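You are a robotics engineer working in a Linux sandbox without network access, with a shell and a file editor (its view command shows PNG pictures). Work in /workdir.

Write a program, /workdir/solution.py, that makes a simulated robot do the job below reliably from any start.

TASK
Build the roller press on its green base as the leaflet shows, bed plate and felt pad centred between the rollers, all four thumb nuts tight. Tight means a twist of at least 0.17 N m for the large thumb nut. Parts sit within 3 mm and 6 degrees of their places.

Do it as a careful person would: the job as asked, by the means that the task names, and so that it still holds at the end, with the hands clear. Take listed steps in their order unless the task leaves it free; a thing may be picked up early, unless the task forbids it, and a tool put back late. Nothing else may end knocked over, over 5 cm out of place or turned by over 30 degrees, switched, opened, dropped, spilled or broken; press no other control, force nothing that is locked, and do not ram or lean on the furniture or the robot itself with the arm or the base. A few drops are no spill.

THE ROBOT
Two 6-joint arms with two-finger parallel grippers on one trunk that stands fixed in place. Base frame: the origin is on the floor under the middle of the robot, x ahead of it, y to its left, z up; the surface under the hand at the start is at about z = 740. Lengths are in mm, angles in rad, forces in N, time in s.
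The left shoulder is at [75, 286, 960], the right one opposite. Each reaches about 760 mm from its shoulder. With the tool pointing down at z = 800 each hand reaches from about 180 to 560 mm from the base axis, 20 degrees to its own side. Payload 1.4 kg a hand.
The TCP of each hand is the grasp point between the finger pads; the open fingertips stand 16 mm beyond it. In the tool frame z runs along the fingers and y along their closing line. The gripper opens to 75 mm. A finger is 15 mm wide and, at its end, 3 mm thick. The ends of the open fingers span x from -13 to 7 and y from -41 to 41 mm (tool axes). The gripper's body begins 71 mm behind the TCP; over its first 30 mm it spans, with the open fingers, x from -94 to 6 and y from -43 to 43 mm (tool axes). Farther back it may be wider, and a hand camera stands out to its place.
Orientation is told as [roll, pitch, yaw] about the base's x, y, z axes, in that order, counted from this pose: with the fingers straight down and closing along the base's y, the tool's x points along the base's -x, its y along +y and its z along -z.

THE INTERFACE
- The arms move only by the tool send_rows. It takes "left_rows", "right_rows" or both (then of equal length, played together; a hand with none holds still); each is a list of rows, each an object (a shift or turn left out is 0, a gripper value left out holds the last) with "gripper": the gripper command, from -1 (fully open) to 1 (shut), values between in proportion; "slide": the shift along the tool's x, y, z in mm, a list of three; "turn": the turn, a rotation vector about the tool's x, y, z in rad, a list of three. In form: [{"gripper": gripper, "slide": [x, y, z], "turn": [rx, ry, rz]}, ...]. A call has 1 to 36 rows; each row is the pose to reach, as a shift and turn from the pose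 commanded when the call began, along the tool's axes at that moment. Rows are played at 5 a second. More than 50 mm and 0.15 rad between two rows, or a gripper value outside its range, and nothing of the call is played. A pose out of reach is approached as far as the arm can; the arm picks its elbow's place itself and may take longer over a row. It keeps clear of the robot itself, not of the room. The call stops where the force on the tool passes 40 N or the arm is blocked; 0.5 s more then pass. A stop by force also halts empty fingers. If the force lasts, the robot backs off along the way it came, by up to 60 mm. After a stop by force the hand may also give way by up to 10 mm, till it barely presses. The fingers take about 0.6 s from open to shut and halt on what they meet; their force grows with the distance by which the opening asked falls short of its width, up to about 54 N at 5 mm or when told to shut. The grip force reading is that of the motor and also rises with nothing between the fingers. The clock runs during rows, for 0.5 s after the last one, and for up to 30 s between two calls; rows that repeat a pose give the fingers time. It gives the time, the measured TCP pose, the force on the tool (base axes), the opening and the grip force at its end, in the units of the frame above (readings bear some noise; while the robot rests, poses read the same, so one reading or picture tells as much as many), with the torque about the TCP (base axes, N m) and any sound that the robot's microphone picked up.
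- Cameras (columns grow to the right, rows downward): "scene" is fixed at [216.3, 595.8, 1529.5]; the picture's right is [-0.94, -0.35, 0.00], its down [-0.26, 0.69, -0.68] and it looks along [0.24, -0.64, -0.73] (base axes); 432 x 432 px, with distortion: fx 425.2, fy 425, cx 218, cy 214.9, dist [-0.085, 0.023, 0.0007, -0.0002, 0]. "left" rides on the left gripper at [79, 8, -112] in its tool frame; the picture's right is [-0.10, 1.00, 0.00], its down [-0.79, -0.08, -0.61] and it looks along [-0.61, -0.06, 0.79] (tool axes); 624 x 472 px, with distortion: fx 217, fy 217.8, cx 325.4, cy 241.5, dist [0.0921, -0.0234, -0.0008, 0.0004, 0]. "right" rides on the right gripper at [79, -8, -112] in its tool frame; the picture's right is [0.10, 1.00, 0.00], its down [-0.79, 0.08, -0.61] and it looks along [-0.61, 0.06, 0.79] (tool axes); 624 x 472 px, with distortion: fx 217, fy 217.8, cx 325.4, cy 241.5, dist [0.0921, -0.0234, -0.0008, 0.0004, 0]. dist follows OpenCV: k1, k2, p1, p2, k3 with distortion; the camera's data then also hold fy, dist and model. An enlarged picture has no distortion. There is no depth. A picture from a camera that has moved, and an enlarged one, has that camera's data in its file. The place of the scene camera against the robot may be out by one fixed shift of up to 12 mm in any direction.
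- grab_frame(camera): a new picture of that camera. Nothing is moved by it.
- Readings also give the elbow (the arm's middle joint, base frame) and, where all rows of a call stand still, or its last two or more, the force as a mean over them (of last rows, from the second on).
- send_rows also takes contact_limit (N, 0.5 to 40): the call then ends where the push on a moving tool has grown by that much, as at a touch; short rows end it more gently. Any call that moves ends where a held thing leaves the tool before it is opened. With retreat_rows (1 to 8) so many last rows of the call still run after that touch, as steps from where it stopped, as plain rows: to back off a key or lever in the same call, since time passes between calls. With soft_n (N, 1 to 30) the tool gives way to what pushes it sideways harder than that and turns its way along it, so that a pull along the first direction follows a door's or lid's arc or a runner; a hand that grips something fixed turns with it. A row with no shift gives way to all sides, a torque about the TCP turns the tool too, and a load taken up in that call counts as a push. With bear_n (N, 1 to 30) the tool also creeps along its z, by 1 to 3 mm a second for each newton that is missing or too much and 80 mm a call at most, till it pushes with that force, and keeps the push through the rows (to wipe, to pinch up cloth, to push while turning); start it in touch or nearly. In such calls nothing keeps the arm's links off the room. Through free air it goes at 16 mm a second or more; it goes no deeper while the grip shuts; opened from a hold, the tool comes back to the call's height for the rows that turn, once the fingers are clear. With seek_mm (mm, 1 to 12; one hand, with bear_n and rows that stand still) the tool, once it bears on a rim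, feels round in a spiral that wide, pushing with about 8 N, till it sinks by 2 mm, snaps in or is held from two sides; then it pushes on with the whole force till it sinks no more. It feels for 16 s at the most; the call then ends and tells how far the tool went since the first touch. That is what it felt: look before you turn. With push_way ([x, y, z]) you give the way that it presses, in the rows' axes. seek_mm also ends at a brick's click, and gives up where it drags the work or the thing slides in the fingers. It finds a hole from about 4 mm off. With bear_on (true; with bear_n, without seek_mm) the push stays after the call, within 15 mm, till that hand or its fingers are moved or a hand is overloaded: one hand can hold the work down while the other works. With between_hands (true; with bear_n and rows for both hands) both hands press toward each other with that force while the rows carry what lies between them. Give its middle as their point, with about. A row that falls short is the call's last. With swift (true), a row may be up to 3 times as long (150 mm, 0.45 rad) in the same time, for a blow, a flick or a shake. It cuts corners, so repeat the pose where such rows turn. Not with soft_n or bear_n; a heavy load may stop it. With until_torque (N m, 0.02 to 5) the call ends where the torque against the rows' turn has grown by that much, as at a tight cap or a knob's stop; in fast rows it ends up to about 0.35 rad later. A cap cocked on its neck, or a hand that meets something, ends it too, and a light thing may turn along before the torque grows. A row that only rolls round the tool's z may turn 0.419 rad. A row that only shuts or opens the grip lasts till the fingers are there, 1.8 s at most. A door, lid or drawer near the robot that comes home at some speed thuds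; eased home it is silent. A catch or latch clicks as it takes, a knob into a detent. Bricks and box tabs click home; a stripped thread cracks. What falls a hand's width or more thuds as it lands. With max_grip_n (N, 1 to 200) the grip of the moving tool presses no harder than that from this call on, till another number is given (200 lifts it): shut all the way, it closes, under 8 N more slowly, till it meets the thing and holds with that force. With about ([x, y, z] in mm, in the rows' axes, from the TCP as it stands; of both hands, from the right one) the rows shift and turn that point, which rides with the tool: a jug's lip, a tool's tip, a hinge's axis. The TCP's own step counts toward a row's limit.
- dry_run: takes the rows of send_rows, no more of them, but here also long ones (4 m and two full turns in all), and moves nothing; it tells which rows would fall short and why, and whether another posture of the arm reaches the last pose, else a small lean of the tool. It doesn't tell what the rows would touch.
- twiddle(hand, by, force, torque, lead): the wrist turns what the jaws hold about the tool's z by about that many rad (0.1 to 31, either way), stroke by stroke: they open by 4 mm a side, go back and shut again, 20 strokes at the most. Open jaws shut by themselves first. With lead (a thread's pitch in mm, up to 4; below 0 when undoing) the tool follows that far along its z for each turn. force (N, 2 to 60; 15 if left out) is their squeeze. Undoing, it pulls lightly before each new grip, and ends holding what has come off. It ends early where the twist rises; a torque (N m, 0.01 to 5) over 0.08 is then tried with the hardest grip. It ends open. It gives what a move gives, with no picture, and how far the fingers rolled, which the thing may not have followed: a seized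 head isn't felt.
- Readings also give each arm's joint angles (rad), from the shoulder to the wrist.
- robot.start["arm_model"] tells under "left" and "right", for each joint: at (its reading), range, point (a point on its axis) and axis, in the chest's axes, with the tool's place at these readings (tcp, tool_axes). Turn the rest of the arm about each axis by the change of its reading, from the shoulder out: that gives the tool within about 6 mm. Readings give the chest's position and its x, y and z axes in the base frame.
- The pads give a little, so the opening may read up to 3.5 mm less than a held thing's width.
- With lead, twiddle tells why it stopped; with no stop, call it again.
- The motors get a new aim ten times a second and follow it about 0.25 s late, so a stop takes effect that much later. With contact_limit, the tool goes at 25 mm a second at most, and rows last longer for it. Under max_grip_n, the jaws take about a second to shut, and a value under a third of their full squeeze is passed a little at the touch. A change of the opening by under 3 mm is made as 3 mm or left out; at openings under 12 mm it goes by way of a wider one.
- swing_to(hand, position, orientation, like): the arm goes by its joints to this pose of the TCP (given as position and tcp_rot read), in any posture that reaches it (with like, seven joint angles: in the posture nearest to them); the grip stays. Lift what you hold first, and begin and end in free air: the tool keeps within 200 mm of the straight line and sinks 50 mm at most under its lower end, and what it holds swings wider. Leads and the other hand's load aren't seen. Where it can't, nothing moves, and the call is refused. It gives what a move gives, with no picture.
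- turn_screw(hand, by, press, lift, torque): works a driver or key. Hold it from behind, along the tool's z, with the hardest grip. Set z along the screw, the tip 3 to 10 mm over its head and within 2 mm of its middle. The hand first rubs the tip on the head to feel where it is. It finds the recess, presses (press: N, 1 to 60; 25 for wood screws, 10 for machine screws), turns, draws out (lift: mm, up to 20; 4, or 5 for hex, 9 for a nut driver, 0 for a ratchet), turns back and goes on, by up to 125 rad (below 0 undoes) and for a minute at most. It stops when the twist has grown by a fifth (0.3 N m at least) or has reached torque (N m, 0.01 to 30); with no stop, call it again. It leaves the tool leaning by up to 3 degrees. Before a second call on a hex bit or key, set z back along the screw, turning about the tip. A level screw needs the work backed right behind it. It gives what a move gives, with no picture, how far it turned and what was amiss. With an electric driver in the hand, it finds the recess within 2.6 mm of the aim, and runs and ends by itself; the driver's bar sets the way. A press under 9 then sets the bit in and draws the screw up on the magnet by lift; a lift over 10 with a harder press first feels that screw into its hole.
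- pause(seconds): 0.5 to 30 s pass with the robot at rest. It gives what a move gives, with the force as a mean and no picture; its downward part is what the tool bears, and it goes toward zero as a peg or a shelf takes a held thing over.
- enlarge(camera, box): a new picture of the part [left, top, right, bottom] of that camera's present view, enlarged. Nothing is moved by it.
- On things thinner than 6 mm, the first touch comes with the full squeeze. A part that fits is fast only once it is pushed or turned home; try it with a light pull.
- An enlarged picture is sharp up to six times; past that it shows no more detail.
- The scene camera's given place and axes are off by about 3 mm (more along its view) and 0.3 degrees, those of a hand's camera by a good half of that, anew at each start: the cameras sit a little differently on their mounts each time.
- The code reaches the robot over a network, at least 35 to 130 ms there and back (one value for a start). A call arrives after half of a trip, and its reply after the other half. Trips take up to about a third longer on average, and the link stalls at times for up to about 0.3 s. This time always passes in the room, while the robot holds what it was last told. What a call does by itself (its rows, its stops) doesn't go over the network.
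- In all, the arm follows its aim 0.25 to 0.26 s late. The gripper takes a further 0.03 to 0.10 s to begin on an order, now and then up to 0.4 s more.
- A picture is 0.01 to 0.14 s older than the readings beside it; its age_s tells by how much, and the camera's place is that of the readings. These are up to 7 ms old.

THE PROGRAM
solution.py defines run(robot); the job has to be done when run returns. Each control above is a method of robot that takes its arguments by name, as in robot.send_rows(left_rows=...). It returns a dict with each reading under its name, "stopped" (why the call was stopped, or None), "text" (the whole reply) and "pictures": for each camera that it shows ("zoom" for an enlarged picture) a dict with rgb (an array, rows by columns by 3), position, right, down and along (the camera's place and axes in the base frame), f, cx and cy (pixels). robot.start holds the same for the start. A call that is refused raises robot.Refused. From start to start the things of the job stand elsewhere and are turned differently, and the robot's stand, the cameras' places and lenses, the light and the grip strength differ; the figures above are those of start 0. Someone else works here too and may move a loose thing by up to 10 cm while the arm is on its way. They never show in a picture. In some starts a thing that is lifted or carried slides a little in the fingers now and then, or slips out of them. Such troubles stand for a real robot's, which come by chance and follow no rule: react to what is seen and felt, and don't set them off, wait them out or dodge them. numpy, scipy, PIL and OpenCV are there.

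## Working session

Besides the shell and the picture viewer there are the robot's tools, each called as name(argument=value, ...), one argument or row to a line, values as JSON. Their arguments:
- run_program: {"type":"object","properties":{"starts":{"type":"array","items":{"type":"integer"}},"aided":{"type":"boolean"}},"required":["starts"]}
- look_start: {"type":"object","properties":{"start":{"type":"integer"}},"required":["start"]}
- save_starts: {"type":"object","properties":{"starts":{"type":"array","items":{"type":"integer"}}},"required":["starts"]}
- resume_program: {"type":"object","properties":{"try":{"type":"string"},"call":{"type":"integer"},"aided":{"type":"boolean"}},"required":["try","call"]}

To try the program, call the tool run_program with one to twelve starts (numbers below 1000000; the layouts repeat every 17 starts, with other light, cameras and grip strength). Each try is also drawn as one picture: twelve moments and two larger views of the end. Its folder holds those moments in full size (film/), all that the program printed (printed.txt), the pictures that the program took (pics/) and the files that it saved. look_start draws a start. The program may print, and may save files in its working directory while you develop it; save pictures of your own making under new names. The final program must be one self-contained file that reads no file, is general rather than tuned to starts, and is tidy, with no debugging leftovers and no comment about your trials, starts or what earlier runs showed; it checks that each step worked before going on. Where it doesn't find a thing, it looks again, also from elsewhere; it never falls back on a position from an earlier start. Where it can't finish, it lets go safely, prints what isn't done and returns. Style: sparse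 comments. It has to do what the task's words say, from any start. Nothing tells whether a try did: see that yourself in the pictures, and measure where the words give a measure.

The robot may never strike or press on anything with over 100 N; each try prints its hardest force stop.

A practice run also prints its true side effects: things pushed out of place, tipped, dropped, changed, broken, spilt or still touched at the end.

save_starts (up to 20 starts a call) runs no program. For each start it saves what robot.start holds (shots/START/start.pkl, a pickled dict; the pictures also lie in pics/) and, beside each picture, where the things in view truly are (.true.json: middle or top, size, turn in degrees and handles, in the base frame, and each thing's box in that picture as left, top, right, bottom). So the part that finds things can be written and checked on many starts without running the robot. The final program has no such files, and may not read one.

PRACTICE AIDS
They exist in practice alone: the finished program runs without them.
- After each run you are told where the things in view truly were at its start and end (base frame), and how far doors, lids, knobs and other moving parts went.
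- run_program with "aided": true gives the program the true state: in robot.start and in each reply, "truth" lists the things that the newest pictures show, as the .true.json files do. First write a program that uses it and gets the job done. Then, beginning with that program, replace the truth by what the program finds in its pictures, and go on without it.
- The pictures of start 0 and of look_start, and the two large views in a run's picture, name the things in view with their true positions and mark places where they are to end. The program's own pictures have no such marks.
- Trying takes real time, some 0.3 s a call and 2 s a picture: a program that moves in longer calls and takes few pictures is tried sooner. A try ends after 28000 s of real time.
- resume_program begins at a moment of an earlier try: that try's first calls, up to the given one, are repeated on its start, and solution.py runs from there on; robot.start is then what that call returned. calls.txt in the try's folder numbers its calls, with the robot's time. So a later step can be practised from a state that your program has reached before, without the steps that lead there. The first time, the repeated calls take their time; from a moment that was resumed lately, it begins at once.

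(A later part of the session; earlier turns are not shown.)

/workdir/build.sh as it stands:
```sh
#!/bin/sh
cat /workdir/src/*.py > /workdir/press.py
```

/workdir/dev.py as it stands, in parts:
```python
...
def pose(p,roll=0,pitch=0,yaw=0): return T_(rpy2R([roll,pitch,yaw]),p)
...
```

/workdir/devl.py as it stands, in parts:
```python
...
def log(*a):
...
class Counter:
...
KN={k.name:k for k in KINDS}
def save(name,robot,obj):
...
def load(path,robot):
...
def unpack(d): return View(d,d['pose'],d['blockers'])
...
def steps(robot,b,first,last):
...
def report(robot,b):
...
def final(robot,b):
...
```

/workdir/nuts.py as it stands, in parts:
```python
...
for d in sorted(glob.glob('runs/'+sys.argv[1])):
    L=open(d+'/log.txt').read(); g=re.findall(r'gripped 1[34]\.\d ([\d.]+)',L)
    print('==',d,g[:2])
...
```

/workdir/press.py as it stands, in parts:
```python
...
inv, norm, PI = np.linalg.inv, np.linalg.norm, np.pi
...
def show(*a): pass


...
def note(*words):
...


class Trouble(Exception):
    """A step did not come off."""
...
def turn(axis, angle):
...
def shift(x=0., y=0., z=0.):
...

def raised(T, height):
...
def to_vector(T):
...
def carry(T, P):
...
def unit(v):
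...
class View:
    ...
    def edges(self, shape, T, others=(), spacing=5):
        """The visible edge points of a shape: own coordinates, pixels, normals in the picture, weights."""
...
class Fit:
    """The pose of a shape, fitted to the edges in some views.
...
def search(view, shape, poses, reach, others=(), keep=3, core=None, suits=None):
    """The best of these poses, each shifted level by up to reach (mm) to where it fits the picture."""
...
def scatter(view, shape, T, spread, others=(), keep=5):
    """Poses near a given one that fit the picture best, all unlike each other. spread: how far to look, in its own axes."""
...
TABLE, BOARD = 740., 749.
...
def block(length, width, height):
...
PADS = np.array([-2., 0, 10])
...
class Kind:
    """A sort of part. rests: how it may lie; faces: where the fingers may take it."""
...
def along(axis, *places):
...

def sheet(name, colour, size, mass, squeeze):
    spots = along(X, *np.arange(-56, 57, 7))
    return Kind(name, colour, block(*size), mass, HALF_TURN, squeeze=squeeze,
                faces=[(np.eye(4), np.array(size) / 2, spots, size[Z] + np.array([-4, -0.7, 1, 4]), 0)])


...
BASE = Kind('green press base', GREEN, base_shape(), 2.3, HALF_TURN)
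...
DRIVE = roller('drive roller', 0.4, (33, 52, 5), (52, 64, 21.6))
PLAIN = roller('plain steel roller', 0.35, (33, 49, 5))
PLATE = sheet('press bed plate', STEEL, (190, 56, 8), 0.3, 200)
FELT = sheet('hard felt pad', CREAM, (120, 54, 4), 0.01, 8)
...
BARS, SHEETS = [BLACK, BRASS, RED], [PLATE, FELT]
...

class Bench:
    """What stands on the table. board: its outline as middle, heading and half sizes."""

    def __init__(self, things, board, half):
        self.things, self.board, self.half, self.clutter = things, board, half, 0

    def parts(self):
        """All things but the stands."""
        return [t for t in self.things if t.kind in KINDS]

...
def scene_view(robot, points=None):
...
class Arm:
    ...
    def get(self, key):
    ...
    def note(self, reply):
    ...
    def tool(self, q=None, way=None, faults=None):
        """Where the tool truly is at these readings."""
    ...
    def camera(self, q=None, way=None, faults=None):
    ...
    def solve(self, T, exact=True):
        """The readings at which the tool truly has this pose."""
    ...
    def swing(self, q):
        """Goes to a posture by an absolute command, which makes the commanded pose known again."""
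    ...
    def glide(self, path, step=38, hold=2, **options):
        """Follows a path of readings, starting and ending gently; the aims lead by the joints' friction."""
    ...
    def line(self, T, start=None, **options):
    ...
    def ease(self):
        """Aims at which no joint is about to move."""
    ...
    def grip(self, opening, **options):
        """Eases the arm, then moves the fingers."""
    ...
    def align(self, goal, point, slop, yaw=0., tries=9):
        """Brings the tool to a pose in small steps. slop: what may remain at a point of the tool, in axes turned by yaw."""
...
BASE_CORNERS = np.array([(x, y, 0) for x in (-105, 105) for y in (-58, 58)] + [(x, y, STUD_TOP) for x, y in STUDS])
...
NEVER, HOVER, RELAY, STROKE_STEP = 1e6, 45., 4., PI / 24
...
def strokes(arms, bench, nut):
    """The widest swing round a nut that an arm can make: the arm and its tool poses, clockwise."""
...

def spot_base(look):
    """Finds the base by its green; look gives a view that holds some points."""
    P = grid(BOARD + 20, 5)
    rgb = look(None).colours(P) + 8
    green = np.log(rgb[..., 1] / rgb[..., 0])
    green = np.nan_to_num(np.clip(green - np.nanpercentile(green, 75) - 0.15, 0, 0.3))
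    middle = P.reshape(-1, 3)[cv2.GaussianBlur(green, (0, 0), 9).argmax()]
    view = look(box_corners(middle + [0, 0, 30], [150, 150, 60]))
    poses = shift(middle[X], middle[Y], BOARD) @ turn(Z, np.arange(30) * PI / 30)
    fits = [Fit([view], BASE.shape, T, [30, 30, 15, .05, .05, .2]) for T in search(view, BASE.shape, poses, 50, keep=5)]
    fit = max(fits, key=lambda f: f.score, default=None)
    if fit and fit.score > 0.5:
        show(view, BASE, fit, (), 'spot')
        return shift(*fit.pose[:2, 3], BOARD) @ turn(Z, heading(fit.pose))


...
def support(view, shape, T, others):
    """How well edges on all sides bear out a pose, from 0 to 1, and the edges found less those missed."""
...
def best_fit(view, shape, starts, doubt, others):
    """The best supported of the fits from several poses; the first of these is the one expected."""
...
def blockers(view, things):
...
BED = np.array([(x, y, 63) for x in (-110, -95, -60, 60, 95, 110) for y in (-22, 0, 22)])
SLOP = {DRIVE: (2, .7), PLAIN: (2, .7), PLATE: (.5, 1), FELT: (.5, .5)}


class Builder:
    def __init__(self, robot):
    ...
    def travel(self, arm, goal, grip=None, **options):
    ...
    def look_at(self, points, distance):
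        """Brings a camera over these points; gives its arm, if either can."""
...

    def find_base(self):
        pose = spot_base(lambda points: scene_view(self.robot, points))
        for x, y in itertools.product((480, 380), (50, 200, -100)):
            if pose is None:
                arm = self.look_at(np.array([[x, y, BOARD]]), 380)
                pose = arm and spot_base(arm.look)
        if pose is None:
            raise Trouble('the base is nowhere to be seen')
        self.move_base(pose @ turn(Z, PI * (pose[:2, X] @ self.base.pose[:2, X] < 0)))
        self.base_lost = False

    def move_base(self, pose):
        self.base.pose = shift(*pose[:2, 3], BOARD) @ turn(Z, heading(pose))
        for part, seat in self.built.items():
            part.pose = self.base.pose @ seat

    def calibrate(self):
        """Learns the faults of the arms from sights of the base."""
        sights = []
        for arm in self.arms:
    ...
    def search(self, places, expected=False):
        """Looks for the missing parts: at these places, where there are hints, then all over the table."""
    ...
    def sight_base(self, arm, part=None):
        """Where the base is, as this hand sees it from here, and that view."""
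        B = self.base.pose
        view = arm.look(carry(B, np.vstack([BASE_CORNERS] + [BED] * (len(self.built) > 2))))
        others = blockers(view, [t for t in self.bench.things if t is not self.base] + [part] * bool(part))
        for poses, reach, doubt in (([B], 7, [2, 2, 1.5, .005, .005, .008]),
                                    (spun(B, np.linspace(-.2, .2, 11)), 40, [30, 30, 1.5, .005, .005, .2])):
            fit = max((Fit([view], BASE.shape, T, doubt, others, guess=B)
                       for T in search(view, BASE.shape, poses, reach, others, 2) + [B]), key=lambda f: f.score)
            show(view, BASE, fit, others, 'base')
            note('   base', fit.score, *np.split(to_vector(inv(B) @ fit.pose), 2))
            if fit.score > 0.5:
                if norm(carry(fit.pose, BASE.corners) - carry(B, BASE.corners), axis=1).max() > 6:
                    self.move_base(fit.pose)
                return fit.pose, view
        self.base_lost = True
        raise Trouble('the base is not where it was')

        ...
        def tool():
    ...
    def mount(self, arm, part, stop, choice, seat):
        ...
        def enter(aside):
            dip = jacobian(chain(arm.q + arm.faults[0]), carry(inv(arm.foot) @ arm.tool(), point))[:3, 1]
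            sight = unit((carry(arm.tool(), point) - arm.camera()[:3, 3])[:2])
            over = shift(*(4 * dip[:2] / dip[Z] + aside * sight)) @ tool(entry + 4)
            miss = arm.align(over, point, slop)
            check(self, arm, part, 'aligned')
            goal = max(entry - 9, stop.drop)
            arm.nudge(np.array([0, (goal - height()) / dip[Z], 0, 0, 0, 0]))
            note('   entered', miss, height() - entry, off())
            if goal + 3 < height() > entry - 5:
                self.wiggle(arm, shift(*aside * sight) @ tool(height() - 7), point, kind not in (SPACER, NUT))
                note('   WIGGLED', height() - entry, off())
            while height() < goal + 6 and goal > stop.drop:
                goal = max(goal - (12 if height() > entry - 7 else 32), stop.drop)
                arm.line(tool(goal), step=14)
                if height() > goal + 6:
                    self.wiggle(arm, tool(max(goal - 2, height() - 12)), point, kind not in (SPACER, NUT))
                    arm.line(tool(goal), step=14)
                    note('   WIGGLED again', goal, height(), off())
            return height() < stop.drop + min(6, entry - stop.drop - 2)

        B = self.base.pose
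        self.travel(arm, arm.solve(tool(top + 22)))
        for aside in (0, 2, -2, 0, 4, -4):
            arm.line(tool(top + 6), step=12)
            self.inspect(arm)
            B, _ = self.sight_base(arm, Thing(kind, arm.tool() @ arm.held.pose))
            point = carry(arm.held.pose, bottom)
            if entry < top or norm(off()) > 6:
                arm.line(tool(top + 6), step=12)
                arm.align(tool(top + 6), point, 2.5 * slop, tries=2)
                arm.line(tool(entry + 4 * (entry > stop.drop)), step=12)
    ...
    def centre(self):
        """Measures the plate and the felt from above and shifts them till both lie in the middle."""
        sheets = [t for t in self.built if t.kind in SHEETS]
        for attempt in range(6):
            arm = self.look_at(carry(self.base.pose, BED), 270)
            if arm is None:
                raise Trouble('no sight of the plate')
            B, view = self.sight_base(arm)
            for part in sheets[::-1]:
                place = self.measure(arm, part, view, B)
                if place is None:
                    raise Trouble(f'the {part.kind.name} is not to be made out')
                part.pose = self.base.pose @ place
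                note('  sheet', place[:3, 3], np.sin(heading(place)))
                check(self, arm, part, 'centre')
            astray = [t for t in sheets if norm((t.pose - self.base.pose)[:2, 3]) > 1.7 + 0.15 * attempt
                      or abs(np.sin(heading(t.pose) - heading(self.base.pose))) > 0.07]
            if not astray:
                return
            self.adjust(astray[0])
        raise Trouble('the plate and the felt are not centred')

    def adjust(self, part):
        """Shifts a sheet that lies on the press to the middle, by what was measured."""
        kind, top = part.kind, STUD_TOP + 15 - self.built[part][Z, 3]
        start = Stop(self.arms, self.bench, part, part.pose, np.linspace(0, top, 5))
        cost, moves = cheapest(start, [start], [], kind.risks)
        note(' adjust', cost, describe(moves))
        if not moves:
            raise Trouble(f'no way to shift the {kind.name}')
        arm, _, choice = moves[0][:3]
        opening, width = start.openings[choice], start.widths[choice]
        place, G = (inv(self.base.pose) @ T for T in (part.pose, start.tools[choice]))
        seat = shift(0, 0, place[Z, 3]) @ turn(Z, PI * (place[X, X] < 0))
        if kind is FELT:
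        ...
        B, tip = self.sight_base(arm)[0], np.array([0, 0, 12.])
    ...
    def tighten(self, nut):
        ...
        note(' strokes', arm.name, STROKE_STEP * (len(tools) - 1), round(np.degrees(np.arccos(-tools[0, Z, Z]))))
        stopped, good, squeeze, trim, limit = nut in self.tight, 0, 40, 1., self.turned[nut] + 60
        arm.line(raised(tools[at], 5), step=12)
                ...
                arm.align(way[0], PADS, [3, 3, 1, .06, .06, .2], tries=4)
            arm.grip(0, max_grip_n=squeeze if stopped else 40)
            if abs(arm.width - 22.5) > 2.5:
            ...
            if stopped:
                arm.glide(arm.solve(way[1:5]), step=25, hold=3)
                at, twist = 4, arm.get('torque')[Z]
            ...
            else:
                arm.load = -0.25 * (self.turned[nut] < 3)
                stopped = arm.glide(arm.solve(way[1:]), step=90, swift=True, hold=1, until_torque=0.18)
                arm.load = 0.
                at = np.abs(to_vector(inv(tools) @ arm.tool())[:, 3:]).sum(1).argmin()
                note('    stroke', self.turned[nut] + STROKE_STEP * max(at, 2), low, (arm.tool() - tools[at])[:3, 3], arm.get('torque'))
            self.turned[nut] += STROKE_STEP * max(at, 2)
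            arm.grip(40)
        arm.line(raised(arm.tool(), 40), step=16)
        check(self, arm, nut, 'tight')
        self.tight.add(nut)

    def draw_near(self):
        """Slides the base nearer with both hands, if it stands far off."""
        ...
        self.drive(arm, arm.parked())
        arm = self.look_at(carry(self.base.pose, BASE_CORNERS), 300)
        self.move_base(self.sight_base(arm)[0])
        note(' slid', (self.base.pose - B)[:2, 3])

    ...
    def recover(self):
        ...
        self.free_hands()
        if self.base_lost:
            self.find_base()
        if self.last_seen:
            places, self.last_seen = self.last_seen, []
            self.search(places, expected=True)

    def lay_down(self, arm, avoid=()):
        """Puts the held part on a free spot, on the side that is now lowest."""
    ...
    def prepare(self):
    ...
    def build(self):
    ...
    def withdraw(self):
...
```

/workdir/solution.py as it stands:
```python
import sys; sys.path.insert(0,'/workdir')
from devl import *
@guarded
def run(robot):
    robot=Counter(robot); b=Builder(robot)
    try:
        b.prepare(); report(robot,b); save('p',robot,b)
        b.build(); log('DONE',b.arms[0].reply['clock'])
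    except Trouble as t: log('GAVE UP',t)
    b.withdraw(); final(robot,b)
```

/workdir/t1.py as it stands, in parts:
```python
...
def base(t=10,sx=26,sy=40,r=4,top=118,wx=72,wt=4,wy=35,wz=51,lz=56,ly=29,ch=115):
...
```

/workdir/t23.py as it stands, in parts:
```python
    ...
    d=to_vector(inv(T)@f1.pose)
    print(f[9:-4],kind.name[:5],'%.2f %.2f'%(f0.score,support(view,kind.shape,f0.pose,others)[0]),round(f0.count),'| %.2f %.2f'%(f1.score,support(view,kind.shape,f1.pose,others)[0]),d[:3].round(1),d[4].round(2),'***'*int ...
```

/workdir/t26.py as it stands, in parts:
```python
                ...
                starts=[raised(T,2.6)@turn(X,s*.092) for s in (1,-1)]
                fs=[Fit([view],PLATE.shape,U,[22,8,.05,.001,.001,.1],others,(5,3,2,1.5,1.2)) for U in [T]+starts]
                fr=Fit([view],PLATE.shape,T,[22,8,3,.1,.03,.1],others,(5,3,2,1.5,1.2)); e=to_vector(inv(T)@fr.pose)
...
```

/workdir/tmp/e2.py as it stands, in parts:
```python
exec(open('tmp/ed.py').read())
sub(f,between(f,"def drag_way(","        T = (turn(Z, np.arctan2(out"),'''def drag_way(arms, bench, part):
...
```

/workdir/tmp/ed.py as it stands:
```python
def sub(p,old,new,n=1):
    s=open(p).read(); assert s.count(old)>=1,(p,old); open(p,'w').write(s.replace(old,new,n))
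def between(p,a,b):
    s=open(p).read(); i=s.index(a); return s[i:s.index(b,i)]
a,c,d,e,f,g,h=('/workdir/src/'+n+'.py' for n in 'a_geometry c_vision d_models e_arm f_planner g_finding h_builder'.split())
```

View /workdir/tmp/m.png

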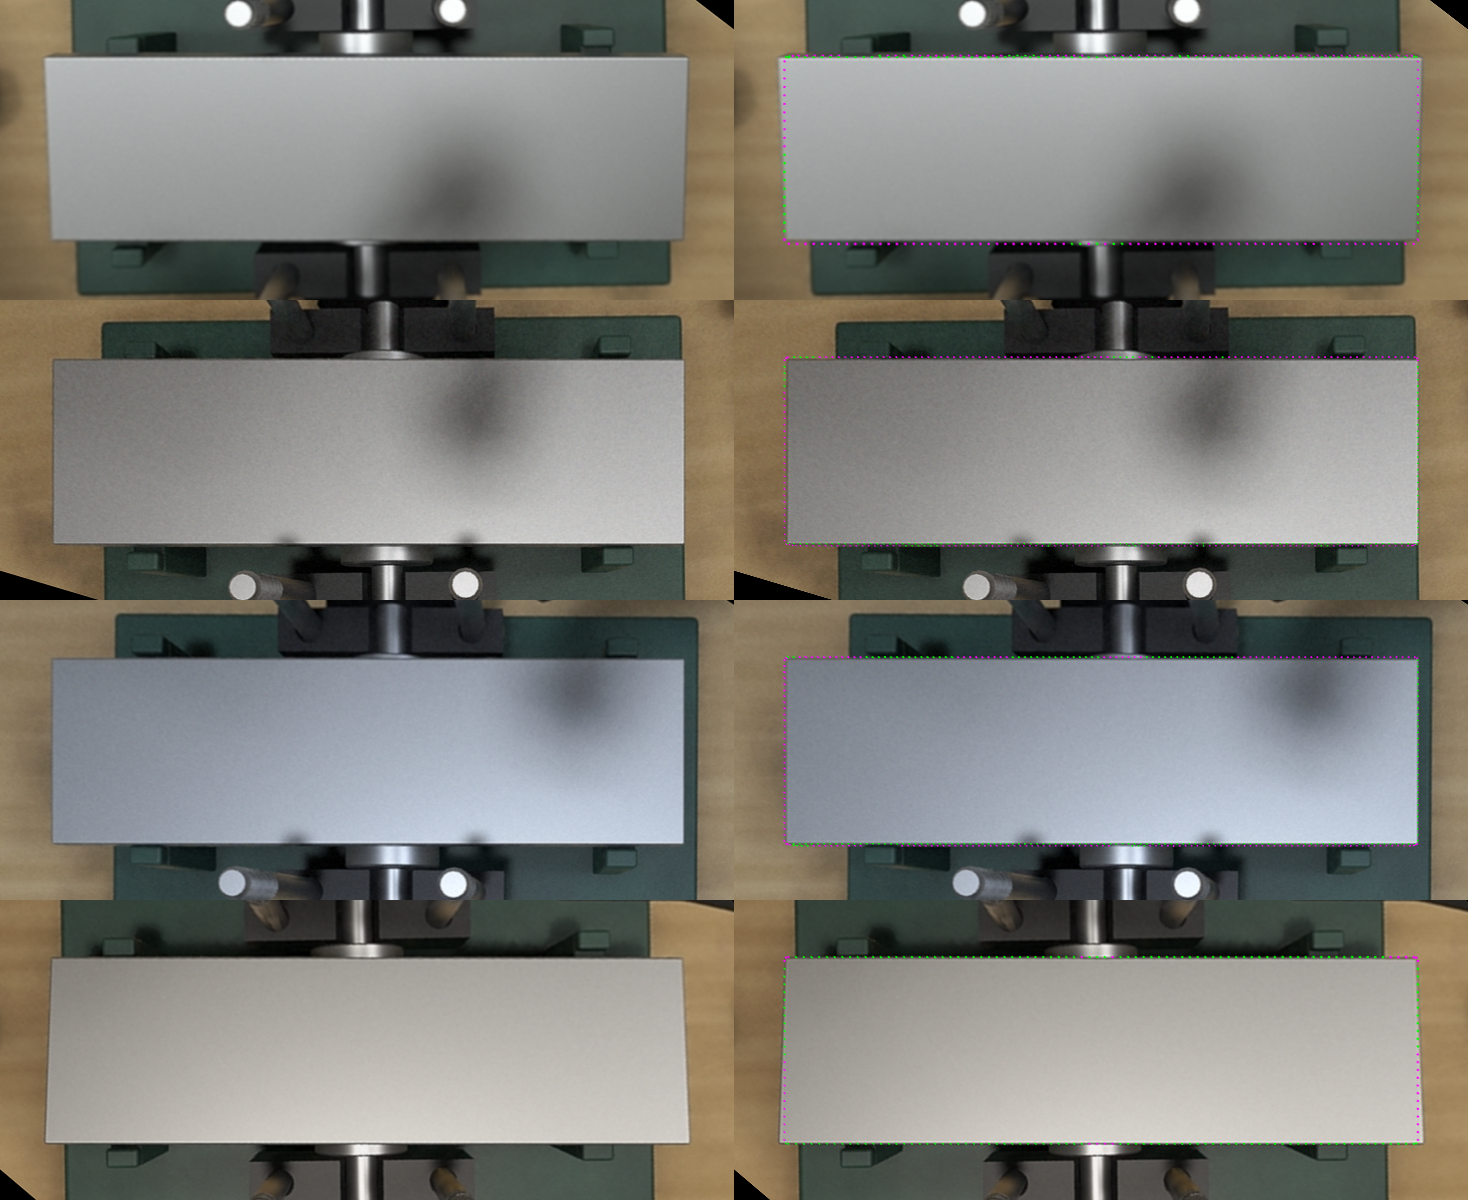

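```bash
cd /workdir && cat > t28.py <<'E'
from devl import *
import glob,collections
R=collections.defaultdict(list)
for f in sorted(glob.glob('runs/044_*/dbg/*.pkl')):
    v,k,T,others,tag=pickle.load(open(f,'rb'))
    if KN[k] in SHEETS:
        view=unpack(v); s=2*KN[k].half; row=[]
        for d in ((0,0,0),(.4,.4,0),(.7,.7,0),(1,1,0),(.7,.7,.7),(.4,.4,.4),(-.4,-.4,0)):
            sh=block(*(s-d)); fit=Fit([view],sh,T,[5,5,.3 if tag=='verify' else 2,.01,.01,.05],others,(3,2,1.5,1.2)); row.append(support(view,sh,fit.pose,others)[0])
        R[k,tag].append(row)
for k,r in R.items(): print(k,len(r),np.mean(r,0))
E
python t28.py
```

```text
('press bed plate', 'refit') 11 [0.774 0.792 0.768 0.765 0.673 0.728 0.762]
('press bed plate', 'held') 32 [0.556 0.548 0.544 0.542 0.566 0.67  0.57 ]
('press bed plate', 'verify') 72 [0.682 0.8   0.82  0.784 0.803 0.798 0.511]
('hard felt pad', 'refit') 11 [0.855 0.854 0.851 0.845 0.832 0.881 0.853]
('hard felt pad', 'held') 22 [0.793 0.774 0.77  0.747 0.655 0.826 0.8  ]
('hard felt pad', 'verify') 52 [0.655 0.645 0.599 0.553 0.571 0.635 0.649]
```

```bash
cd /workdir && cat > t29.py <<'E'
from devl import *
import glob,collections,copy
R=collections.defaultdict(list)
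def shrunk(kind,d):
    s=copy.deepcopy(kind.shape); k=1-np.array(d)/2/kind.half
    s.lines=[(p*k,q*k) for p,q in s.lines]; s.boxes=[(p*k,q*k) for p,q in s.boxes]; s.rings=[(a,c*[1,1,k[2]],r) for a,c,r in s.rings]; return s
for f in sorted(glob.glob('runs/044_*/dbg/*.pkl')):
    v,k,T,others,tag=pickle.load(open(f,'rb'))
    if KN[k] in BARS+SHEETS:
        view=unpack(v); row=[]
        for d in ((0,0,0),(.2,.2,.2),(.4,.4,.4),(.6,.6,.6),(.5,.5,.25),(.8,.8,.8),(-.2,-.2,-.2)):
            sh=shrunk(KN[k],d); fit=Fit([view],sh,T,[2,2,1,.02,.02,.05],others,(3,2,1.5,1.2)); row.append(support(view,sh,fit.pose,others)[0])
        R[k,tag].append(row)
for k,r in R.items(): print(k,len(r),np.mean(r,0))
E
python t29.py
```

```text
('black saddle', 'refit') 40 [0.812 0.81  0.778 0.69  0.715 0.587 0.807]
('black saddle', 'held') 89 [0.792 0.79  0.764 0.686 0.709 0.593 0.782]
('black saddle', 'verify') 22 [0.586 0.58  0.549 0.486 0.517 0.441 0.582]
('press bed plate', 'refit') 11 [0.774 0.76  0.712 0.685 0.785 0.673 0.754]
('press bed plate', 'held') 32 [0.556 0.606 0.67  0.593 0.619 0.554 0.535]
('press bed plate', 'verify') 72 [0.812 0.836 0.842 0.839 0.855 0.825 0.781]
('hard felt pad', 'refit') 11 [0.855 0.859 0.88  0.872 0.861 0.763 0.816]
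('hard felt pad', 'held') 22 [0.798 0.829 0.825 0.699 0.82  0.66  0.718]
('hard felt pad', 'verify') 52 [0.7   0.696 0.68  0.652 0.679 0.644 0.734]
('brass saddle', 'refit') 23 [0.813 0.793 0.736 0.619 0.658 0.524 0.811]
('brass saddle', 'held') 49 [0.838 0.812 0.75  0.656 0.719 0.557 0.844]
('brass saddle', 'verify') 20 [0.7   0.637 0.578 0.516 0.555 0.468 0.715]
('red bar', 'refit') 32 [0.846 0.852 0.843 0.674 0.778 0.544 0.806]
('red bar', 'held') 58 [0.775 0.787 0.755 0.683 0.71  0.574 0.707]
('red bar', 'verify') 23 [0.704 0.67  0.632 0.564 0.615 0.484 0.706]
```

```bash
cd /workdir && python - <<'E'
exec(open('tmp/ed.py').read())
sub(d,'''def sheet(name, colour, size, mass, squeeze):
    spots = along(X, *np.arange(-56, 57, 7))
    return Kind(name, colour, block(*size), mass''','''def sheet(name, colour, size, mass, squeeze, bevel=0.):
    spots = along(X, *np.arange(-56, 57, 7))
    return Kind(name, colour, block(*np.subtract(size, bevel)), mass''')
sub(d,"(190, 56, 8), 0.3, 200)","(190, 56, 8), 0.3, 200, (.5, .5, .3))")
E
./build.sh; sed -i 's/fs=\[Fit(\[view\],PLATE.shape,U,\[22,8,.05,.001,.001,.1\]/fs=[Fit([view],PLATE.shape,U,[22,8,.3,.001,.001,.1]/' t26.py; python t26.py '04[34]_*'
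```

```text
044_start0 052 [ 1. 0. 59.] 0.0 0 edge 1.3 ['0.64', '0.48', '0.37'] free z -0.6 roll 0.004 pitch 0.006 
044_start0 055 [ 3. 0. 59.] -1.0 0 edge 1.1 ['0.81', '0.43', '0.46'] free z -2.8 roll -0.075 pitch 0.010 
044_start0 058 [ 0. 1. 59.] 0.0 0 edge 0.9 ['0.99', '0.62', '0.57'] free z -0.6 roll 0.008 pitch -0.009 
044_start11 046 [ 3. 1. 59.] 0.0 0 edge 1.0 ['0.98', '0.58', '0.42'] free z 0.1 roll 0.022 pitch 0.003 
044_start11 049 [-1. 1. 59.] 1.0 0 edge 0.9 ['0.97', '0.62', '0.63'] free z 0.4 roll 0.001 pitch 0.011 
044_start12 059 [ 1.1 -5. 62. ] 4.0 2 edge 8.9 ['0.48', '0.61', '0.62'] free z 2.8 roll 0.008 pitch 0.038 ***
044_start12 062 [ 2. -1. 62.] 1.0 6 edge 1.6 ['0.62', '0.46', '0.72'] free z -3.7 roll 0.059 pitch 0.006 ***
044_start14 046 [ 4. -1.1 62. ] 1.0 2 edge 2.8 ['0.63', '0.57', '0.56'] free z 2.7 roll -0.009 pitch -0.039 ***
044_start14 049 [-1. -1. 59.] -1.0 0 edge 0.8 ['0.97', '0.63', '0.61'] free z -0.4 roll -0.002 pitch -0.002 
044_start15 034 [-3.  0.4 59. ] -180.0 0 edge 1.3 ['0.69', '0.29', '0.47'] free z -3.3 roll -0.078 pitch 0.007 
044_start15 037 [ 0. 0. 59.] -180.0 0 edge 0.5 ['0.99', '0.59', '0.44'] free z -0.6 roll -0.000 pitch 0.008 
044_start16 057 [-3. -1. 62.] 1.0 6 edge 1.6 ['0.65', '0.97', '0.64'] free z 2.3 roll 0.100 pitch 0.003 ***
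044_start16 060 [ 1. 1. 59.] 0.0 0 edge 0.6 ['0.97', '0.64', '0.64'] free z -0.1 roll -0.000 pitch 0.016 
044_start2 045 [ 1. 0. 59.] 1.0 0 edge 1.3 ['0.97', '0.43', '0.31'] free z -0.3 roll -0.017 pitch 0.000 
044_start4 040 [-1.  0.3 59. ] 0.0 0 edge 1.0 ['0.91', '0.56', '0.57'] free z -0.7 roll -0.001 pitch 0.001 
044_start7 030 [ 2. -0. 59.] 0.0 0 edge 1.2 ['0.67', '0.31', '0.50'] free z -5.2 roll -0.115 pitch 0.002 
044_start7 033 [ 0. 0. 59.] 0.0 0 edge 1.0 ['0.96', '0.64', '0.64'] free z 0.2 roll 0.001 pitch 0.022 
044_start8 038 [ 4. -1. 59.] 0.0 0 edge 0.9 ['0.68', '0.38', '0.48'] free z -2.1 roll -0.075 pitch 0.013 
044_start8 041 [-1. -1. 59.] 0.0 0 edge 0.9 ['0.94', '0.64', '0.58'] free z 0.3 roll -0.013 pitch -0.010 
044_start9 045 [ 1. -0. 59.] 0.0 0 edge 0.8 ['0.92', '0.62', '0.62'] free z 0.2 roll -0.001 pitch -0.016 
```

```bash
cd /workdir && cat > t26.py <<'E'
from devl import *
import glob,re
for d in sorted(glob.glob('runs/'+sys.argv[1])):
    if not os.path.exists(d+'/log.txt'): continue
    L=open(d+'/log.txt').read().splitlines()
    M=[(L[i+1].startswith('  sheet'),L[i+2]) for i,l in enumerate(L[:-2]) if l.startswith('   measure')]; j=-1; o=[]
    for f in sorted(glob.glob(d+'/dbg/*.pkl')):
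        v,k,T,others,tag=pickle.load(open(f,'rb'))
        if tag=='base': B=T
        if tag=='verify':
            j+=1
            if KN[k] is PLATE and j<len(M) and M[j][0]:
                view=unpack(v); kind=PLATE; doubt=np.array([22,8,.05,.001,.001,.1]); T=B@shift(0,0,59)
                starts = [T] + search(view, kind.shape, [T], 8, others, 1) + scatter(view, kind.shape, T, doubt, others, 8)
                fit = best_fit(view, kind.shape, starts, doubt, others); s0=support(view,PLATE.shape,fit.pose,others)[0]
                fit = best_fit(view, kind.shape, fit.pose@shift(0,np.array([0,-1.2,1.2])), doubt, others); place=inv(B)@fit.pose
                print(d[5:],f[-7:-4],M[j][1][18:].replace('  ',' '),place[:2,3].round(1),'edge %.1f'%(abs(place[1,3])+72*abs(place[1,0])),'%.2f %.2f'%(s0,support(view,PLATE.shape,fit.pose,others)[0]),'%.2f'%fit.score,'***'*(' 6' in M[j][1].split('[')[-1].split(']')[0][-5:]))
E
python t26.py '044_*'
```

```text
044_start0 052 [ 1. 0. 59.] 0.0 0 [-0.7 -0.2] edge 1.1 0.98 0.98 0.99 
044_start0 055 [ 3. 0. 59.] -1.0 0 [-2.4 -0. ] edge 0.9 0.75 0.75 0.82 
044_start0 058 [ 0. 1. 59.] 0.0 0 [ 0.6 -0.6] edge 0.7 0.99 0.99 0.99 
044_start0 067 [ 0. 1. 59.] 0.0 0 [ 0.1 -0.7] edge 0.7 0.63 0.63 0.67 
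044_start0 071 [ 0. 1. 59.] 0.0 0 [-0. -1.] edge 1.2 0.79 0.79 0.94 
044_start0 120 [ 0. 0. 59.] -1.0 0 [-0.1  0. ] edge 0.5 0.51 0.51 0.71 
044_start0 171 [ 0. 0. 59.] 0.0 0 [ 0.4 -0.5] edge 1.1 0.69 0.69 0.85 
044_start11 046 [ 3. 1. 59.] 0.0 0 [-3.2 -0.6] edge 0.9 0.98 0.98 0.98 
044_start11 049 [-1. 1. 59.] 1.0 0 [ 0.5 -0.5] edge 1.0 0.97 0.97 0.97 
044_start11 058 [-1. 1. 59.] 1.0 0 [ 0.7 -0.5] edge 0.9 0.97 0.97 0.98 
044_start11 062 [-1. 1. 59.] 0.0 0 [ 0.6 -0.9] edge 1.0 0.99 0.99 0.99 
044_start12 059 [ 1.1 -5. 62. ] 4.0 2 [1.3 5. ] edge 10.1 0.48 0.48 0.67 ***
044_start12 062 [ 2. -1. 62.] 1.0 6 [-1.4  0. ] edge 1.4 0.62 0.62 0.81 ***
044_start12 074 [ 2. -1. 62.] 1.0 6 [-1.4 -0.2] edge 1.6 0.50 0.50 0.65 ***
044_start12 166 [ 2. 0. 62.] 1.0 3 [-0.9 -0.5] edge 0.6 0.46 0.46 0.62 ***
044_start14 046 [ 4. -1.1 62. ] 1.0 2 [-2.9  1.2] edge 3.1 0.63 0.63 0.75 ***
044_start14 049 [-1. -1. 59.] -1.0 0 [1.8 0. ] edge 0.8 0.97 0.97 0.98 
044_start14 058 [-1. -1. 59.] -1.0 0 [1.6 0.3] edge 1.0 0.66 0.66 0.71 
044_start14 062 [ 0. 0. 59.] -1.0 0 [0.1 0.1] edge 1.1 0.96 0.96 0.98 
044_start14 066 [-0. -1. 59.] 0.0 0 [0.4 1. ] edge 1.1 0.99 0.99 0.99 
044_start14 120 [-0. -1. 59.] 0.0 0 [0.4 0.9] edge 1.0 0.65 0.64 0.70 
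044_start14 172 [-0. -1. 59.] -1.0 0 [0.2 0.9] edge 0.9 0.90 0.90 0.92 
044_start15 034 [-3.  0.4 59. ] -180.0 0 [-2.9 -0.2] edge 1.0 0.69 0.69 0.75 
044_start15 037 [ 0. 0. 59.] -180.0 0 [ 0.  -0.1] edge 0.2 0.96 0.96 0.97 
044_start15 046 [ 0. 0. 59.] -180.0 0 [ 0.1 -0.2] edge 0.2 0.77 0.77 0.86 
044_start15 050 [ 0.1 1. 59. ] -180.0 0 [0.5 0.6] edge 0.9 0.90 0.90 0.94 
044_start15 102 [ 0.1 1. 59. ] -180.0 0 [0.1 0.5] edge 0.9 0.87 0.87 0.89 
044_start15 159 [ 0.1 1. 59. ] -179.0 0 [-0.1  0.8] edge 1.2 0.86 0.89 0.94 
044_start16 057 [-3. -1. 62.] 1.0 6 [2.7 0.5] edge 1.6 0.64 0.64 0.87 ***
044_start16 060 [ 1. 1. 59.] 0.0 0 [-1.2 -0.6] edge 0.6 0.97 0.97 0.98 
044_start16 069 [ 1. 1. 59.] 0.0 0 [-0.7 -0.6] edge 0.7 0.97 0.97 0.98 
044_start16 122 [ 1. 1. 59.] 0.0 0 [-1.2 -0.6] edge 0.7 0.76 0.76 0.84 
044_start16 126 [-1. 0. 59.] 0.0 0 [ 1.1 -0.4] edge 0.6 0.96 0.96 0.99 
044_start16 177 [ 0. 1. 59.] 0.0 0 [ 1.  -0.4] edge 0.6 0.98 0.98 0.98 
044_start2 045 [ 1. 0. 59.] 1.0 0 [-0.8 -0.2] edge 1.0 0.97 0.97 0.98 
044_start2 054 [ 1. 0. 59.] 1.0 0 [-0.8 -0.1] edge 0.9 0.64 0.65 0.71 
044_start2 101 [ 1. -1. 59.] 1.0 0 [-0.8  0. ] edge 0.7 0.94 0.94 0.97 
044_start2 150 [ 1. -1. 59.] 0.0 0 [-0.6  0. ] edge 0.8 0.88 0.88 0.91 
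044_start4 040 [-1.  0.3 59. ] 0.0 0 [0.7 0.3] edge 0.9 0.71 0.71 0.86 
044_start4 049 [-1.  0.3 59. ] 0.0 0 [1.  0.3] edge 0.9 0.91 0.91 0.93 
044_start4 096 [-1.6 1.5 59. ] 0.0 0 [ 1.5 -1.1] edge 1.1 0.93 0.93 0.94 
044_start4 100 [-0.7 1.2 59. ] 0.0 0 [ 0.6 -0.4] edge 0.7 0.95 0.95 0.97 
044_start4 150 [-0.7 1.2 59. ] -1.0 0 [ 0.6 -0.5] edge 0.8 0.92 0.92 0.94 
044_start7 030 [ 2. -0. 59.] 0.0 0 [-1.9 -0.1] edge 1.0 0.67 0.67 0.73 
044_start7 033 [ 0. 0. 59.] 0.0 0 [-0.3 -0.9] edge 1.0 0.96 0.96 0.97 
044_start7 045 [ 0. 0. 59.] 0.0 0 [ 0.2 -0.9] edge 1.0 0.58 0.58 0.66 
044_start7 049 [ 0. 0. 59.] 0.0 0 [-0.3 -0.5] edge 0.7 0.98 0.98 0.99 
044_start7 119 [ 0. 0. 59.] -1.0 0 [-0.1 -0.1] edge 0.5 0.71 0.71 0.78 
044_start7 170 [ 1. 0. 59.] 0.0 0 [-0.  -0.1] edge 0.6 0.84 0.84 0.88 
044_start8 038 [ 4. -1. 59.] 0.0 0 [-4.3  0.6] edge 0.9 0.68 0.68 0.74 
044_start8 041 [-1. -1. 59.] 0.0 0 [0.7 0.4] edge 0.7 0.92 0.92 0.97 
044_start8 050 [-1. -1. 59.] 0.0 0 [0.9 0.6] edge 1.0 0.98 0.98 0.99 
044_start8 095 [-1. -1. 59.] 0.0 0 [0.8 0.6] edge 1.0 0.63 0.63 0.70 
044_start8 145 [-1. -1. 59.] 0.0 0 [0.6 0.7] edge 1.0 0.72 0.72 0.78 
044_start9 045 [ 1. -0. 59.] 0.0 0 [-0.8 -0.2] edge 0.9 0.93 0.93 0.96 
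044_start9 054 [ 1. -0. 59.] 0.0 0 [-0.3 -0.2] edge 0.9 0.96 0.96 0.97 
044_start9 058 [ 1. -0. 59.] -1.0 0 [-0.6 -0.4] edge 0.7 0.99 0.99 0.99 
044_start9 104 [ 1. -1. 59.] 0.0 0 [-0.3  0.1] edge 0.2 0.97 0.97 0.99 
044_start9 157 [ 1. -1. 59.] 1.0 0 [-0.4  0. ] edge 0.2 0.89 0.89 0.91 
```

```bash
cd /workdir && grep -rho "the torque grew by the amount asked[^\[]\{20,300\}" runs/*/*.txt | sort | uniq -c | sort -rn | head -3; grep -rho "the held thing left the tool[^\[]\{20,300\}" runs/*/*.txt | sort | uniq -c | sort -rn | head -3; sed -n 660,672p runs/044_start2/calls.txt | cut -c1-260; grep -h -B3 -A3 "no free way" runs/044_*/log.txt | cut -c1-160; grep -h TROUBLE runs/044_*/log.txt | sort | uniq -c
```

```text
      2 the torque grew by the amount asked; the commanded pose is now the measured one None 
      2 the torque grew by the amount asked; the commanded pose is now the measured one False False
      2 the torque grew by the amount asked; the commanded pose is now the measured one False
      2 the held thing left the tool; the commanded pose is now the measured one False
660 1189.5 s send_rows
661 1192.8 s send_rows
662 1194.1 s send_rows
663 1195.5 s send_rows
664 1197.3 s send_rows
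665 1198.7 s send_rows
666 1200.0 s send_rows
667 1201.2 s send_rows
668 1202.5 s send_rows
669 1204.8 s send_rows
670 1206.3 s send_rows
671 1207.7 s send_rows
672 1209.4 s send_rows
   held 0.92 [-1.3 -0.3  0.1] [ 0.001  0.008 -0.003] 31.6
   held 0.82 [-0.1 -0.4  0. ] [-0.001 -0.001  0.008] 31.6
      align [-1.3  1.9 -0.3 -0.6 11.   0.2] 0.7 [-2. 15. 10.  8. -5. -9.] [ 3. -5. -2. -2.  4.  2.]
 TROUBLE no free way for the right arm
STEP deliver black saddle 494.7
 plan 5.23 [ 401.3 -361.9  785. ] r w14/38 40°/1.89>50°/1.92 d0
  swing right False [-1.9  0.9  2.5  1.7 -5.  -2.7]
      4  TROUBLE a nut does not get tight
      1  TROUBLE no free way for the right arm
      3  TROUBLE the base is not where it was
     12  TROUBLE the base is nowhere to be seen
      1  TROUBLE the black saddle does not go to its seat
      2  TROUBLE the black saddle slipped out of the fingers
      1  TROUBLE the brass saddle does not go to its seat
      1  TROUBLE the brass saddle is not where it was
      1  TROUBLE the fingers missed the drive roller
      1  TROUBLE the large thumb nut is not where it was
      1  TROUBLE the press bed plate is not to be made out
      1  TROUBLE the red bar does not go to its seat
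      1  TROUBLE the red bar is not where it was
      4  TROUBLE the red bar lay awkwardly
      1  TROUBLE the right arm did not get there: a pose was out of reach
      2  TROUBLE the white spacer does not go to its seat
      1  TROUBLE the white spacer is not in its place
      3  TROUBLE the white spacer is not where it was
      1  TROUBLE the white spacer lay awkwardly
```

```bash
cd /workdir && python - <<'E'
exec(open('tmp/ed.py').read())
# covered base
sub(d,'''class Bench:
''','''class Covered:
    """The shape of the base with the parts on it, which hide some of its edges."""

    def __init__(self, base, parts):
        self.outline, self.parts = BASE.shape.outline, [(t.kind.shape, inv(t.pose) @ base.pose) for t in parts]

    def hides(self, eye, P):
        return np.any([BASE.shape.hides(eye, P)] + [shape.hides(carry(T, eye), carry(T, P), 0.5) for shape, T in self.parts], 0)


class Bench:
''')
sub(g,'def spot_base(look):','def spot_base(look, shape):')
sub(g,"fits = [Fit([view], BASE.shape, T, [30, 30, 15, .05, .05, .2]) for T in search(view, BASE.shape, poses, 50, keep=5)]","fits = [Fit([view], shape, T, [30, 30, 15, .05, .05, .2]) for T in search(view, shape, poses, 50, keep=5)]")
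sub(h,between(h,"    def find_base(self):","    def move_base"),'''    def find_base(self):
        shape = Covered(self.base, self.built)
        pose = spot_base(lambda points: scene_view(self.robot, points), shape)
        for x, y in itertools.product((480, 380), (50, 200, -100)):
            if pose is None:
                arm = self.look_at(np.array([[x, y, BOARD]]), 380)
                pose = arm and spot_base(arm.look, shape)
        if pose is None:
            raise Trouble('the base is nowhere to be seen')
        self.move_base(pose @ turn(Z, PI * (pose[:2, X] @ self.base.pose[:2, X] < 0)))

    def check_base(self):
        """Takes the base's place from a sight from above."""
        arm = self.look_at(carry(self.base.pose, BASE_CORNERS), 300)
        if arm:
            self.move_base(self.sight_base(arm)[0])
        self.base_lost = False

''')
sub(h,'''        others = blockers(view, [t for t in self.bench.things if t is not self.base] + [part] * bool(part))
''','''        shape = Covered(self.base, self.built)
        others = blockers(view, [t for t in self.bench.things if t not in (self.base, *self.built)] + [part] * bool(part))
''')
sub(h,'''            fit = max((Fit([view], BASE.shape, T, doubt, others, guess=B)
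                       for T in search(view, BASE.shape, poses, reach, others, 2) + [B]), key=lambda f: f.score)''','''            fit = max((Fit([view], shape, T, doubt, others, guess=B)
                       for T in search(view, shape, poses, reach, others, 2) + [B]), key=lambda f: f.score)''')
sub(h,"axis=1).max() > 6:\n                    self.move_base","axis=1).max() > 8:\n                    self.move_base")
sub(h,'''        arm = self.look_at(carry(self.base.pose, BASE_CORNERS), 300)
        self.move_base(self.sight_base(arm)[0])
        note(' slid\'''','''        self.check_base()
        note(' slid\'''')
sub(h,'''        if self.base_lost:
            self.find_base()
''','''        if self.base_lost:
            try:
                self.check_base()
            except Trouble:
                self.find_base()
                self.check_base()
''')
# asides
sub(h,'''            sight = unit((carry(arm.tool(), point) - arm.camera()[:3, 3])[:2])
            over = shift(*(4 * dip[:2] / dip[Z] + aside * sight)) @ tool(entry + 4)''','''            x, y = unit((carry(arm.tool(), point) - arm.camera()[:3, 3])[:2])
            aside = np.array([[x, -y], [y, x]]) @ aside
            over = shift(*(4 * dip[:2] / dip[Z] + aside)) @ tool(entry + 4)''')
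sub(h,"shift(*aside * sight) @ tool","shift(*aside) @ tool")
sub(h,"for aside in (0, 2, -2, 0, 4, -4):","for aside in ASIDES:")
sub(h,"SLOP = {DRIVE: (2, .7), PLAIN: (2, .7), PLATE: (.5, 1), FELT: (.5, .5)}\n",'''SLOP = {DRIVE: (2, .7), PLAIN: (2, .7), PLATE: (.5, 1), FELT: (.5, .5)}
# Where to aim in turn at a guide that isn't met: along the camera's line of sight and across it.
ASIDES = [(0, 0), (2, 0), (-2, 0), (0, 2.5), (0, -2.5), (4, 0), (-4, 0)]
''')
# plate
sub(h,'''        fit = best_fit(view, kind.shape, starts, doubt, others)
        show(view, kind, fit, others, 'verify')''','''        fit = best_fit(view, kind.shape, starts, doubt, others)
        if kind is PLATE and part is list(self.built)[-1]:
            perched = [best_fit(view, kind.shape, [raised(fit.pose, 2.6) @ turn(X, a)], doubt, others) for a in (0.092, -0.092)]
            fit = max([fit] + perched, key=lambda f: support(view, kind.shape, f.pose, others)[0])
        show(view, kind, fit, others, 'verify')''')
sub(h,between(h,"            astray = [t for t in sheets","            if not astray"),'''            astray = [t for t in sheets if self.astray(t, 0.15 * attempt)]
''')
sub(h,'''    def adjust(self, part):''','''    def astray(self, sheet, grace):
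        """Whether a sheet is off the middle, or the bare plate reaches over a guide post."""
        place = inv(self.base.pose) @ sheet.pose
        off, askew = (place - self.built[sheet])[:3, 3], abs(place[Y, X])
        bare = list(self.built)[-1].kind is PLATE
        return norm(off) > 1.7 + grace or askew > 0.07 or bare and abs(off[Y]) + 72 * askew > 1.25 + grace / 3

    def adjust(self, part):''')
sub(h,"seat = shift(0, 0, place[Z, 3]) @ turn(Z, PI * (place[X, X] < 0))","seat = shift(0, 0, self.built[part][Z, 3]) @ turn(Z, PI * (place[X, X] < 0))")
# nuts
sub(h,"stopped, good, squeeze, trim, limit = nut in self.tight, 0, 40, 1., self.turned[nut] + 60","stopped, good, trim, limit = nut in self.tight, 0, 1., self.turned[nut] + 60")
sub(h,"max_grip_n=squeeze if stopped else 40","max_grip_n=200 if stopped else 40")
sub(h,between(h,"                arm.glide(arm.solve(way[1:5])","            else:\n                arm.load = -0.25"),'''                twist = self.pull(arm, way[0], way[4])
                stopped, good = twist > 0.2, (good + 1) * (twist > 0.33)
''')
sub(h,between(h,"                at = np.abs(to_vector(inv(tools)","        arm.line(raised(arm.tool(), 40)"),'''            at = np.abs(to_vector(inv(tools) @ arm.tool())[:, 3:]).sum(1).argmin()
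            note('    stroke', self.turned[nut] + STROKE_STEP * max(at, 2), low, (arm.tool() - tools[at])[:3, 3], arm.get('torque'), good)
            self.turned[nut] += STROKE_STEP * max(at, 2)
            arm.grip(40)
            if arm.unsure:
                arm.swing(arm.ease())
''')
sub(h,'''    def draw_near(self):''','''    def pull(self, arm, start, end):
        """Turns a nut in small steps. Gives the highest twist, which falls again when the fingers slip over its ribs."""
        twist = 0.
        for q in arm.solve(between(start, end, np.arange(1, 9) / 8)):
            if twist < 0.48:
                arm.glide([q])
                twist = max(twist, arm.get('torque')[Z])
                note('     pull', arm.get('torque'), arm.get('wrist_force'), (arm.aim - arm.ease()) * 1000)
        return twist

    def draw_near(self):''')
E
./build.sh; python -c "import press"; cat rs; grep "CHECKPOINT s15" runs/044_start15/log.txt runs/044_start2/log.txt runs/044_start7/log.txt runs/044_start4/log.txt; cat x1.py
```

```text
#!/bin/sh
# rs run ck : prepares solution.py to resume from a checkpoint
sed "s#CK#$1/$2.ck#" /workdir/res.py > /workdir/solution.py; grep "CHECKPOINT $2 " /workdir/runs/$1/log.txt
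runs/044_start15/log.txt:CHECKPOINT s15 call 769
runs/044_start15/log.txt:CHECKPOINT s15t call 836
runs/044_start2/log.txt:CHECKPOINT s15 call 609
runs/044_start2/log.txt:CHECKPOINT s15t call 686
runs/044_start7/log.txt:CHECKPOINT s15 call 787
runs/044_start7/log.txt:CHECKPOINT s15t call 1485
runs/044_start4/log.txt:CHECKPOINT s15 call 665
runs/044_start4/log.txt:CHECKPOINT s15t call 1122
import sys; sys.path.insert(0,'/workdir')
from devl import *
def relocate(b,kind,far=600):
    c=[t for t in b.loose() if t.kind is kind and t.pose[X,3]>far]
    if c: b.put(*b.convey(c[:1],lambda t: resting_stops(b.arms,b.bench,t,t.kind.rests[:1])))
@guarded
def run(robot):
    robot=Counter(robot); b=Builder(robot)
    b.prepare(); report(robot,b); save('p',robot,b)
    for kind,far in ((RED,610),(PLATE,600),(FELT,520),(PLATE,0),(FELT,0)):
        if kind is not RED and max(t.pose[X,3] for t in b.loose() if t.kind is RED)>0 and not any(t.kind is PLATE and t.pose[Y,3]<-200 for t in b.loose()) and not hasattr(b,'go'): continue
        if kind is not RED: b.go=1
        def step(k): relocate(b,k,far)
        try: _p=Builder.persist; import devl; devl._persist(b,step,kind,tries=5)
        except Trouble as t: log('GAVE UP',t); b.free_hands()
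        log('NOW',[(t.pose[:3,3].round()) for t in b.loose() if t.kind is kind],tr(robot,kind.name))
    b.withdraw()
```

```bash
cd /workdir && cat > x2.py <<'E'
import sys; sys.path.insert(0,'/workdir')
from devl import *
_t=Builder.tighten
def tighten(self,nut):
    if nut not in self.turned:
        nut.pose=self.base.pose@self.built[nut]; arm,tools=strokes(self.arms,self.bench,nut); own=inv(self.base.pose)@tools
        self.travel(arm,arm.solve(raised(tools[0],35)),40); way=raised(self.sight_base(arm)[0]@own,5)
        for k in range(0,len(way)-4,8):
            arm.glide(arm.solve(way[max(0,k-4):k+1]),step=20); arm.align(way[k],PADS,[3,3,1,.06,.06,.2],tries=2); arm.grip(0,max_grip_n=200)
            log('FREEPULL',self.pull(arm,way[k],way[k+4])); arm.grip(40)
        arm.line(raised(arm.tool(),40),step=16)
    _t(self,nut)
Builder.tighten=tighten
@guarded
def run(robot):
    robot=Counter(robot); b=Builder(robot)
    try:
        b.prepare(); report(robot,b); save('p',robot,b)
        b.build(); log('DONE',b.arms[0].reply['clock'])
    except Trouble as t: log('GAVE UP',t)
    b.withdraw(); final(robot,b)
    B=b.base.pose; b.find_base(); log('REFOUND',to_vector(inv(B)@b.base.pose)); b.check_base(); log('CHECKED',to_vector(inv(B)@b.base.pose))
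    b.move_base(B@shift(20,-15)@turn(Z,.1)); b.check_base(); log('CHECKED',to_vector(inv(B)@b.base.pose))
    arm=b.look_at(np.array([[480,50,BOARD]]),380); P=spot_base(arm.look,Covered(b.base,b.built)); log('HAND',P is not None and to_vector(inv(B)@P))
    b.withdraw()
E
cp x2.py solution.py; cp -r src tmp/src_ctx11a
```

```text
(no output)
```

run_program(
  starts=[11],
  aided=true,
)

```text
start 11: the program ran to its end; ended at 2930 s after 1603 calls; force stops 0; side effects: none; picture: runs/045_start11/film.png
truly, at the start (base frame, mm): green press base middle [455.0, 90.0, 808.0], turned -90.0 degrees; black saddle middle [237.0, 242.0, 763.0], turned -174.0 degrees; brass saddle middle [264.0, 389.0, 759.0], turned 89.0 degrees; red bar middle [303.0, -135.0, 754.0], turned 166.0 degrees; black saddle middle [218.0, 135.0, 747.0], turned -119.0 degrees; brass saddle middle [317.0, 391.0, 759.0], turned 75.0 degrees; red bar middle [411.0, -50.0, 754.0], turned -176.0 degrees; drive roller middle [470.0, 276.0, 773.0], turned -90.0 degrees; press bed plate middle [520.0, -175.0, 761.0], turned -90.0 degrees; hard felt pad middle [428.0, -150.0, 759.0], turned -90.0 degrees; plain steel roller middle [470.0, 369.0, 773.0], turned -90.0 degrees; white spacer middle [278.0, -260.0, 761.0], turned 79.0 degrees; white spacer middle [271.0, -228.0, 761.0], turned -99.0 degrees; white spacer middle [404.0, -245.0, 761.0], turned 18.0 degrees; white spacer middle [450.0, -255.0, 761.0], turned -98.0 degrees; large thumb nut middle [305.0, 177.0, 756.0], turned -90.0 degrees
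truly, at the end (base frame, mm): green press base middle [455.0, 90.0, 808.0], turned -90.0 degrees; black saddle middle [497.0, 89.0, 779.0], turned 89.0 degrees; brass saddle middle [498.0, 90.0, 829.0], turned 90.0 degrees; red bar middle [414.0, 90.0, 844.0], turned 89.0 degrees; black saddle middle [413.0, 91.0, 779.0], turned 90.0 degrees; brass saddle middle [413.0, 90.0, 829.0], turned 89.0 degrees; red bar middle [497.0, 90.0, 844.0], turned 89.0 degrees; drive roller middle [454.0, 90.0, 789.0], turned -90.0 degrees; press bed plate middle [456.0, 90.0, 808.0], turned -90.0 degrees; hard felt pad middle [455.0, 88.0, 814.0], turned -90.0 degrees; plain steel roller middle [455.0, 90.0, 831.0], turned -90.0 degrees; white spacer middle [498.0, 116.0, 807.0], turned 171.0 degrees; white spacer middle [498.0, 64.0, 807.0], turned -25.0 degrees; white spacer middle [414.0, 117.0, 807.0], turned 70.0 degrees; white spacer middle [413.0, 65.0, 807.0], turned -38.0 degrees; large thumb nut middle [413.0, 64.0, 856.0], turned -137.0 degrees
```

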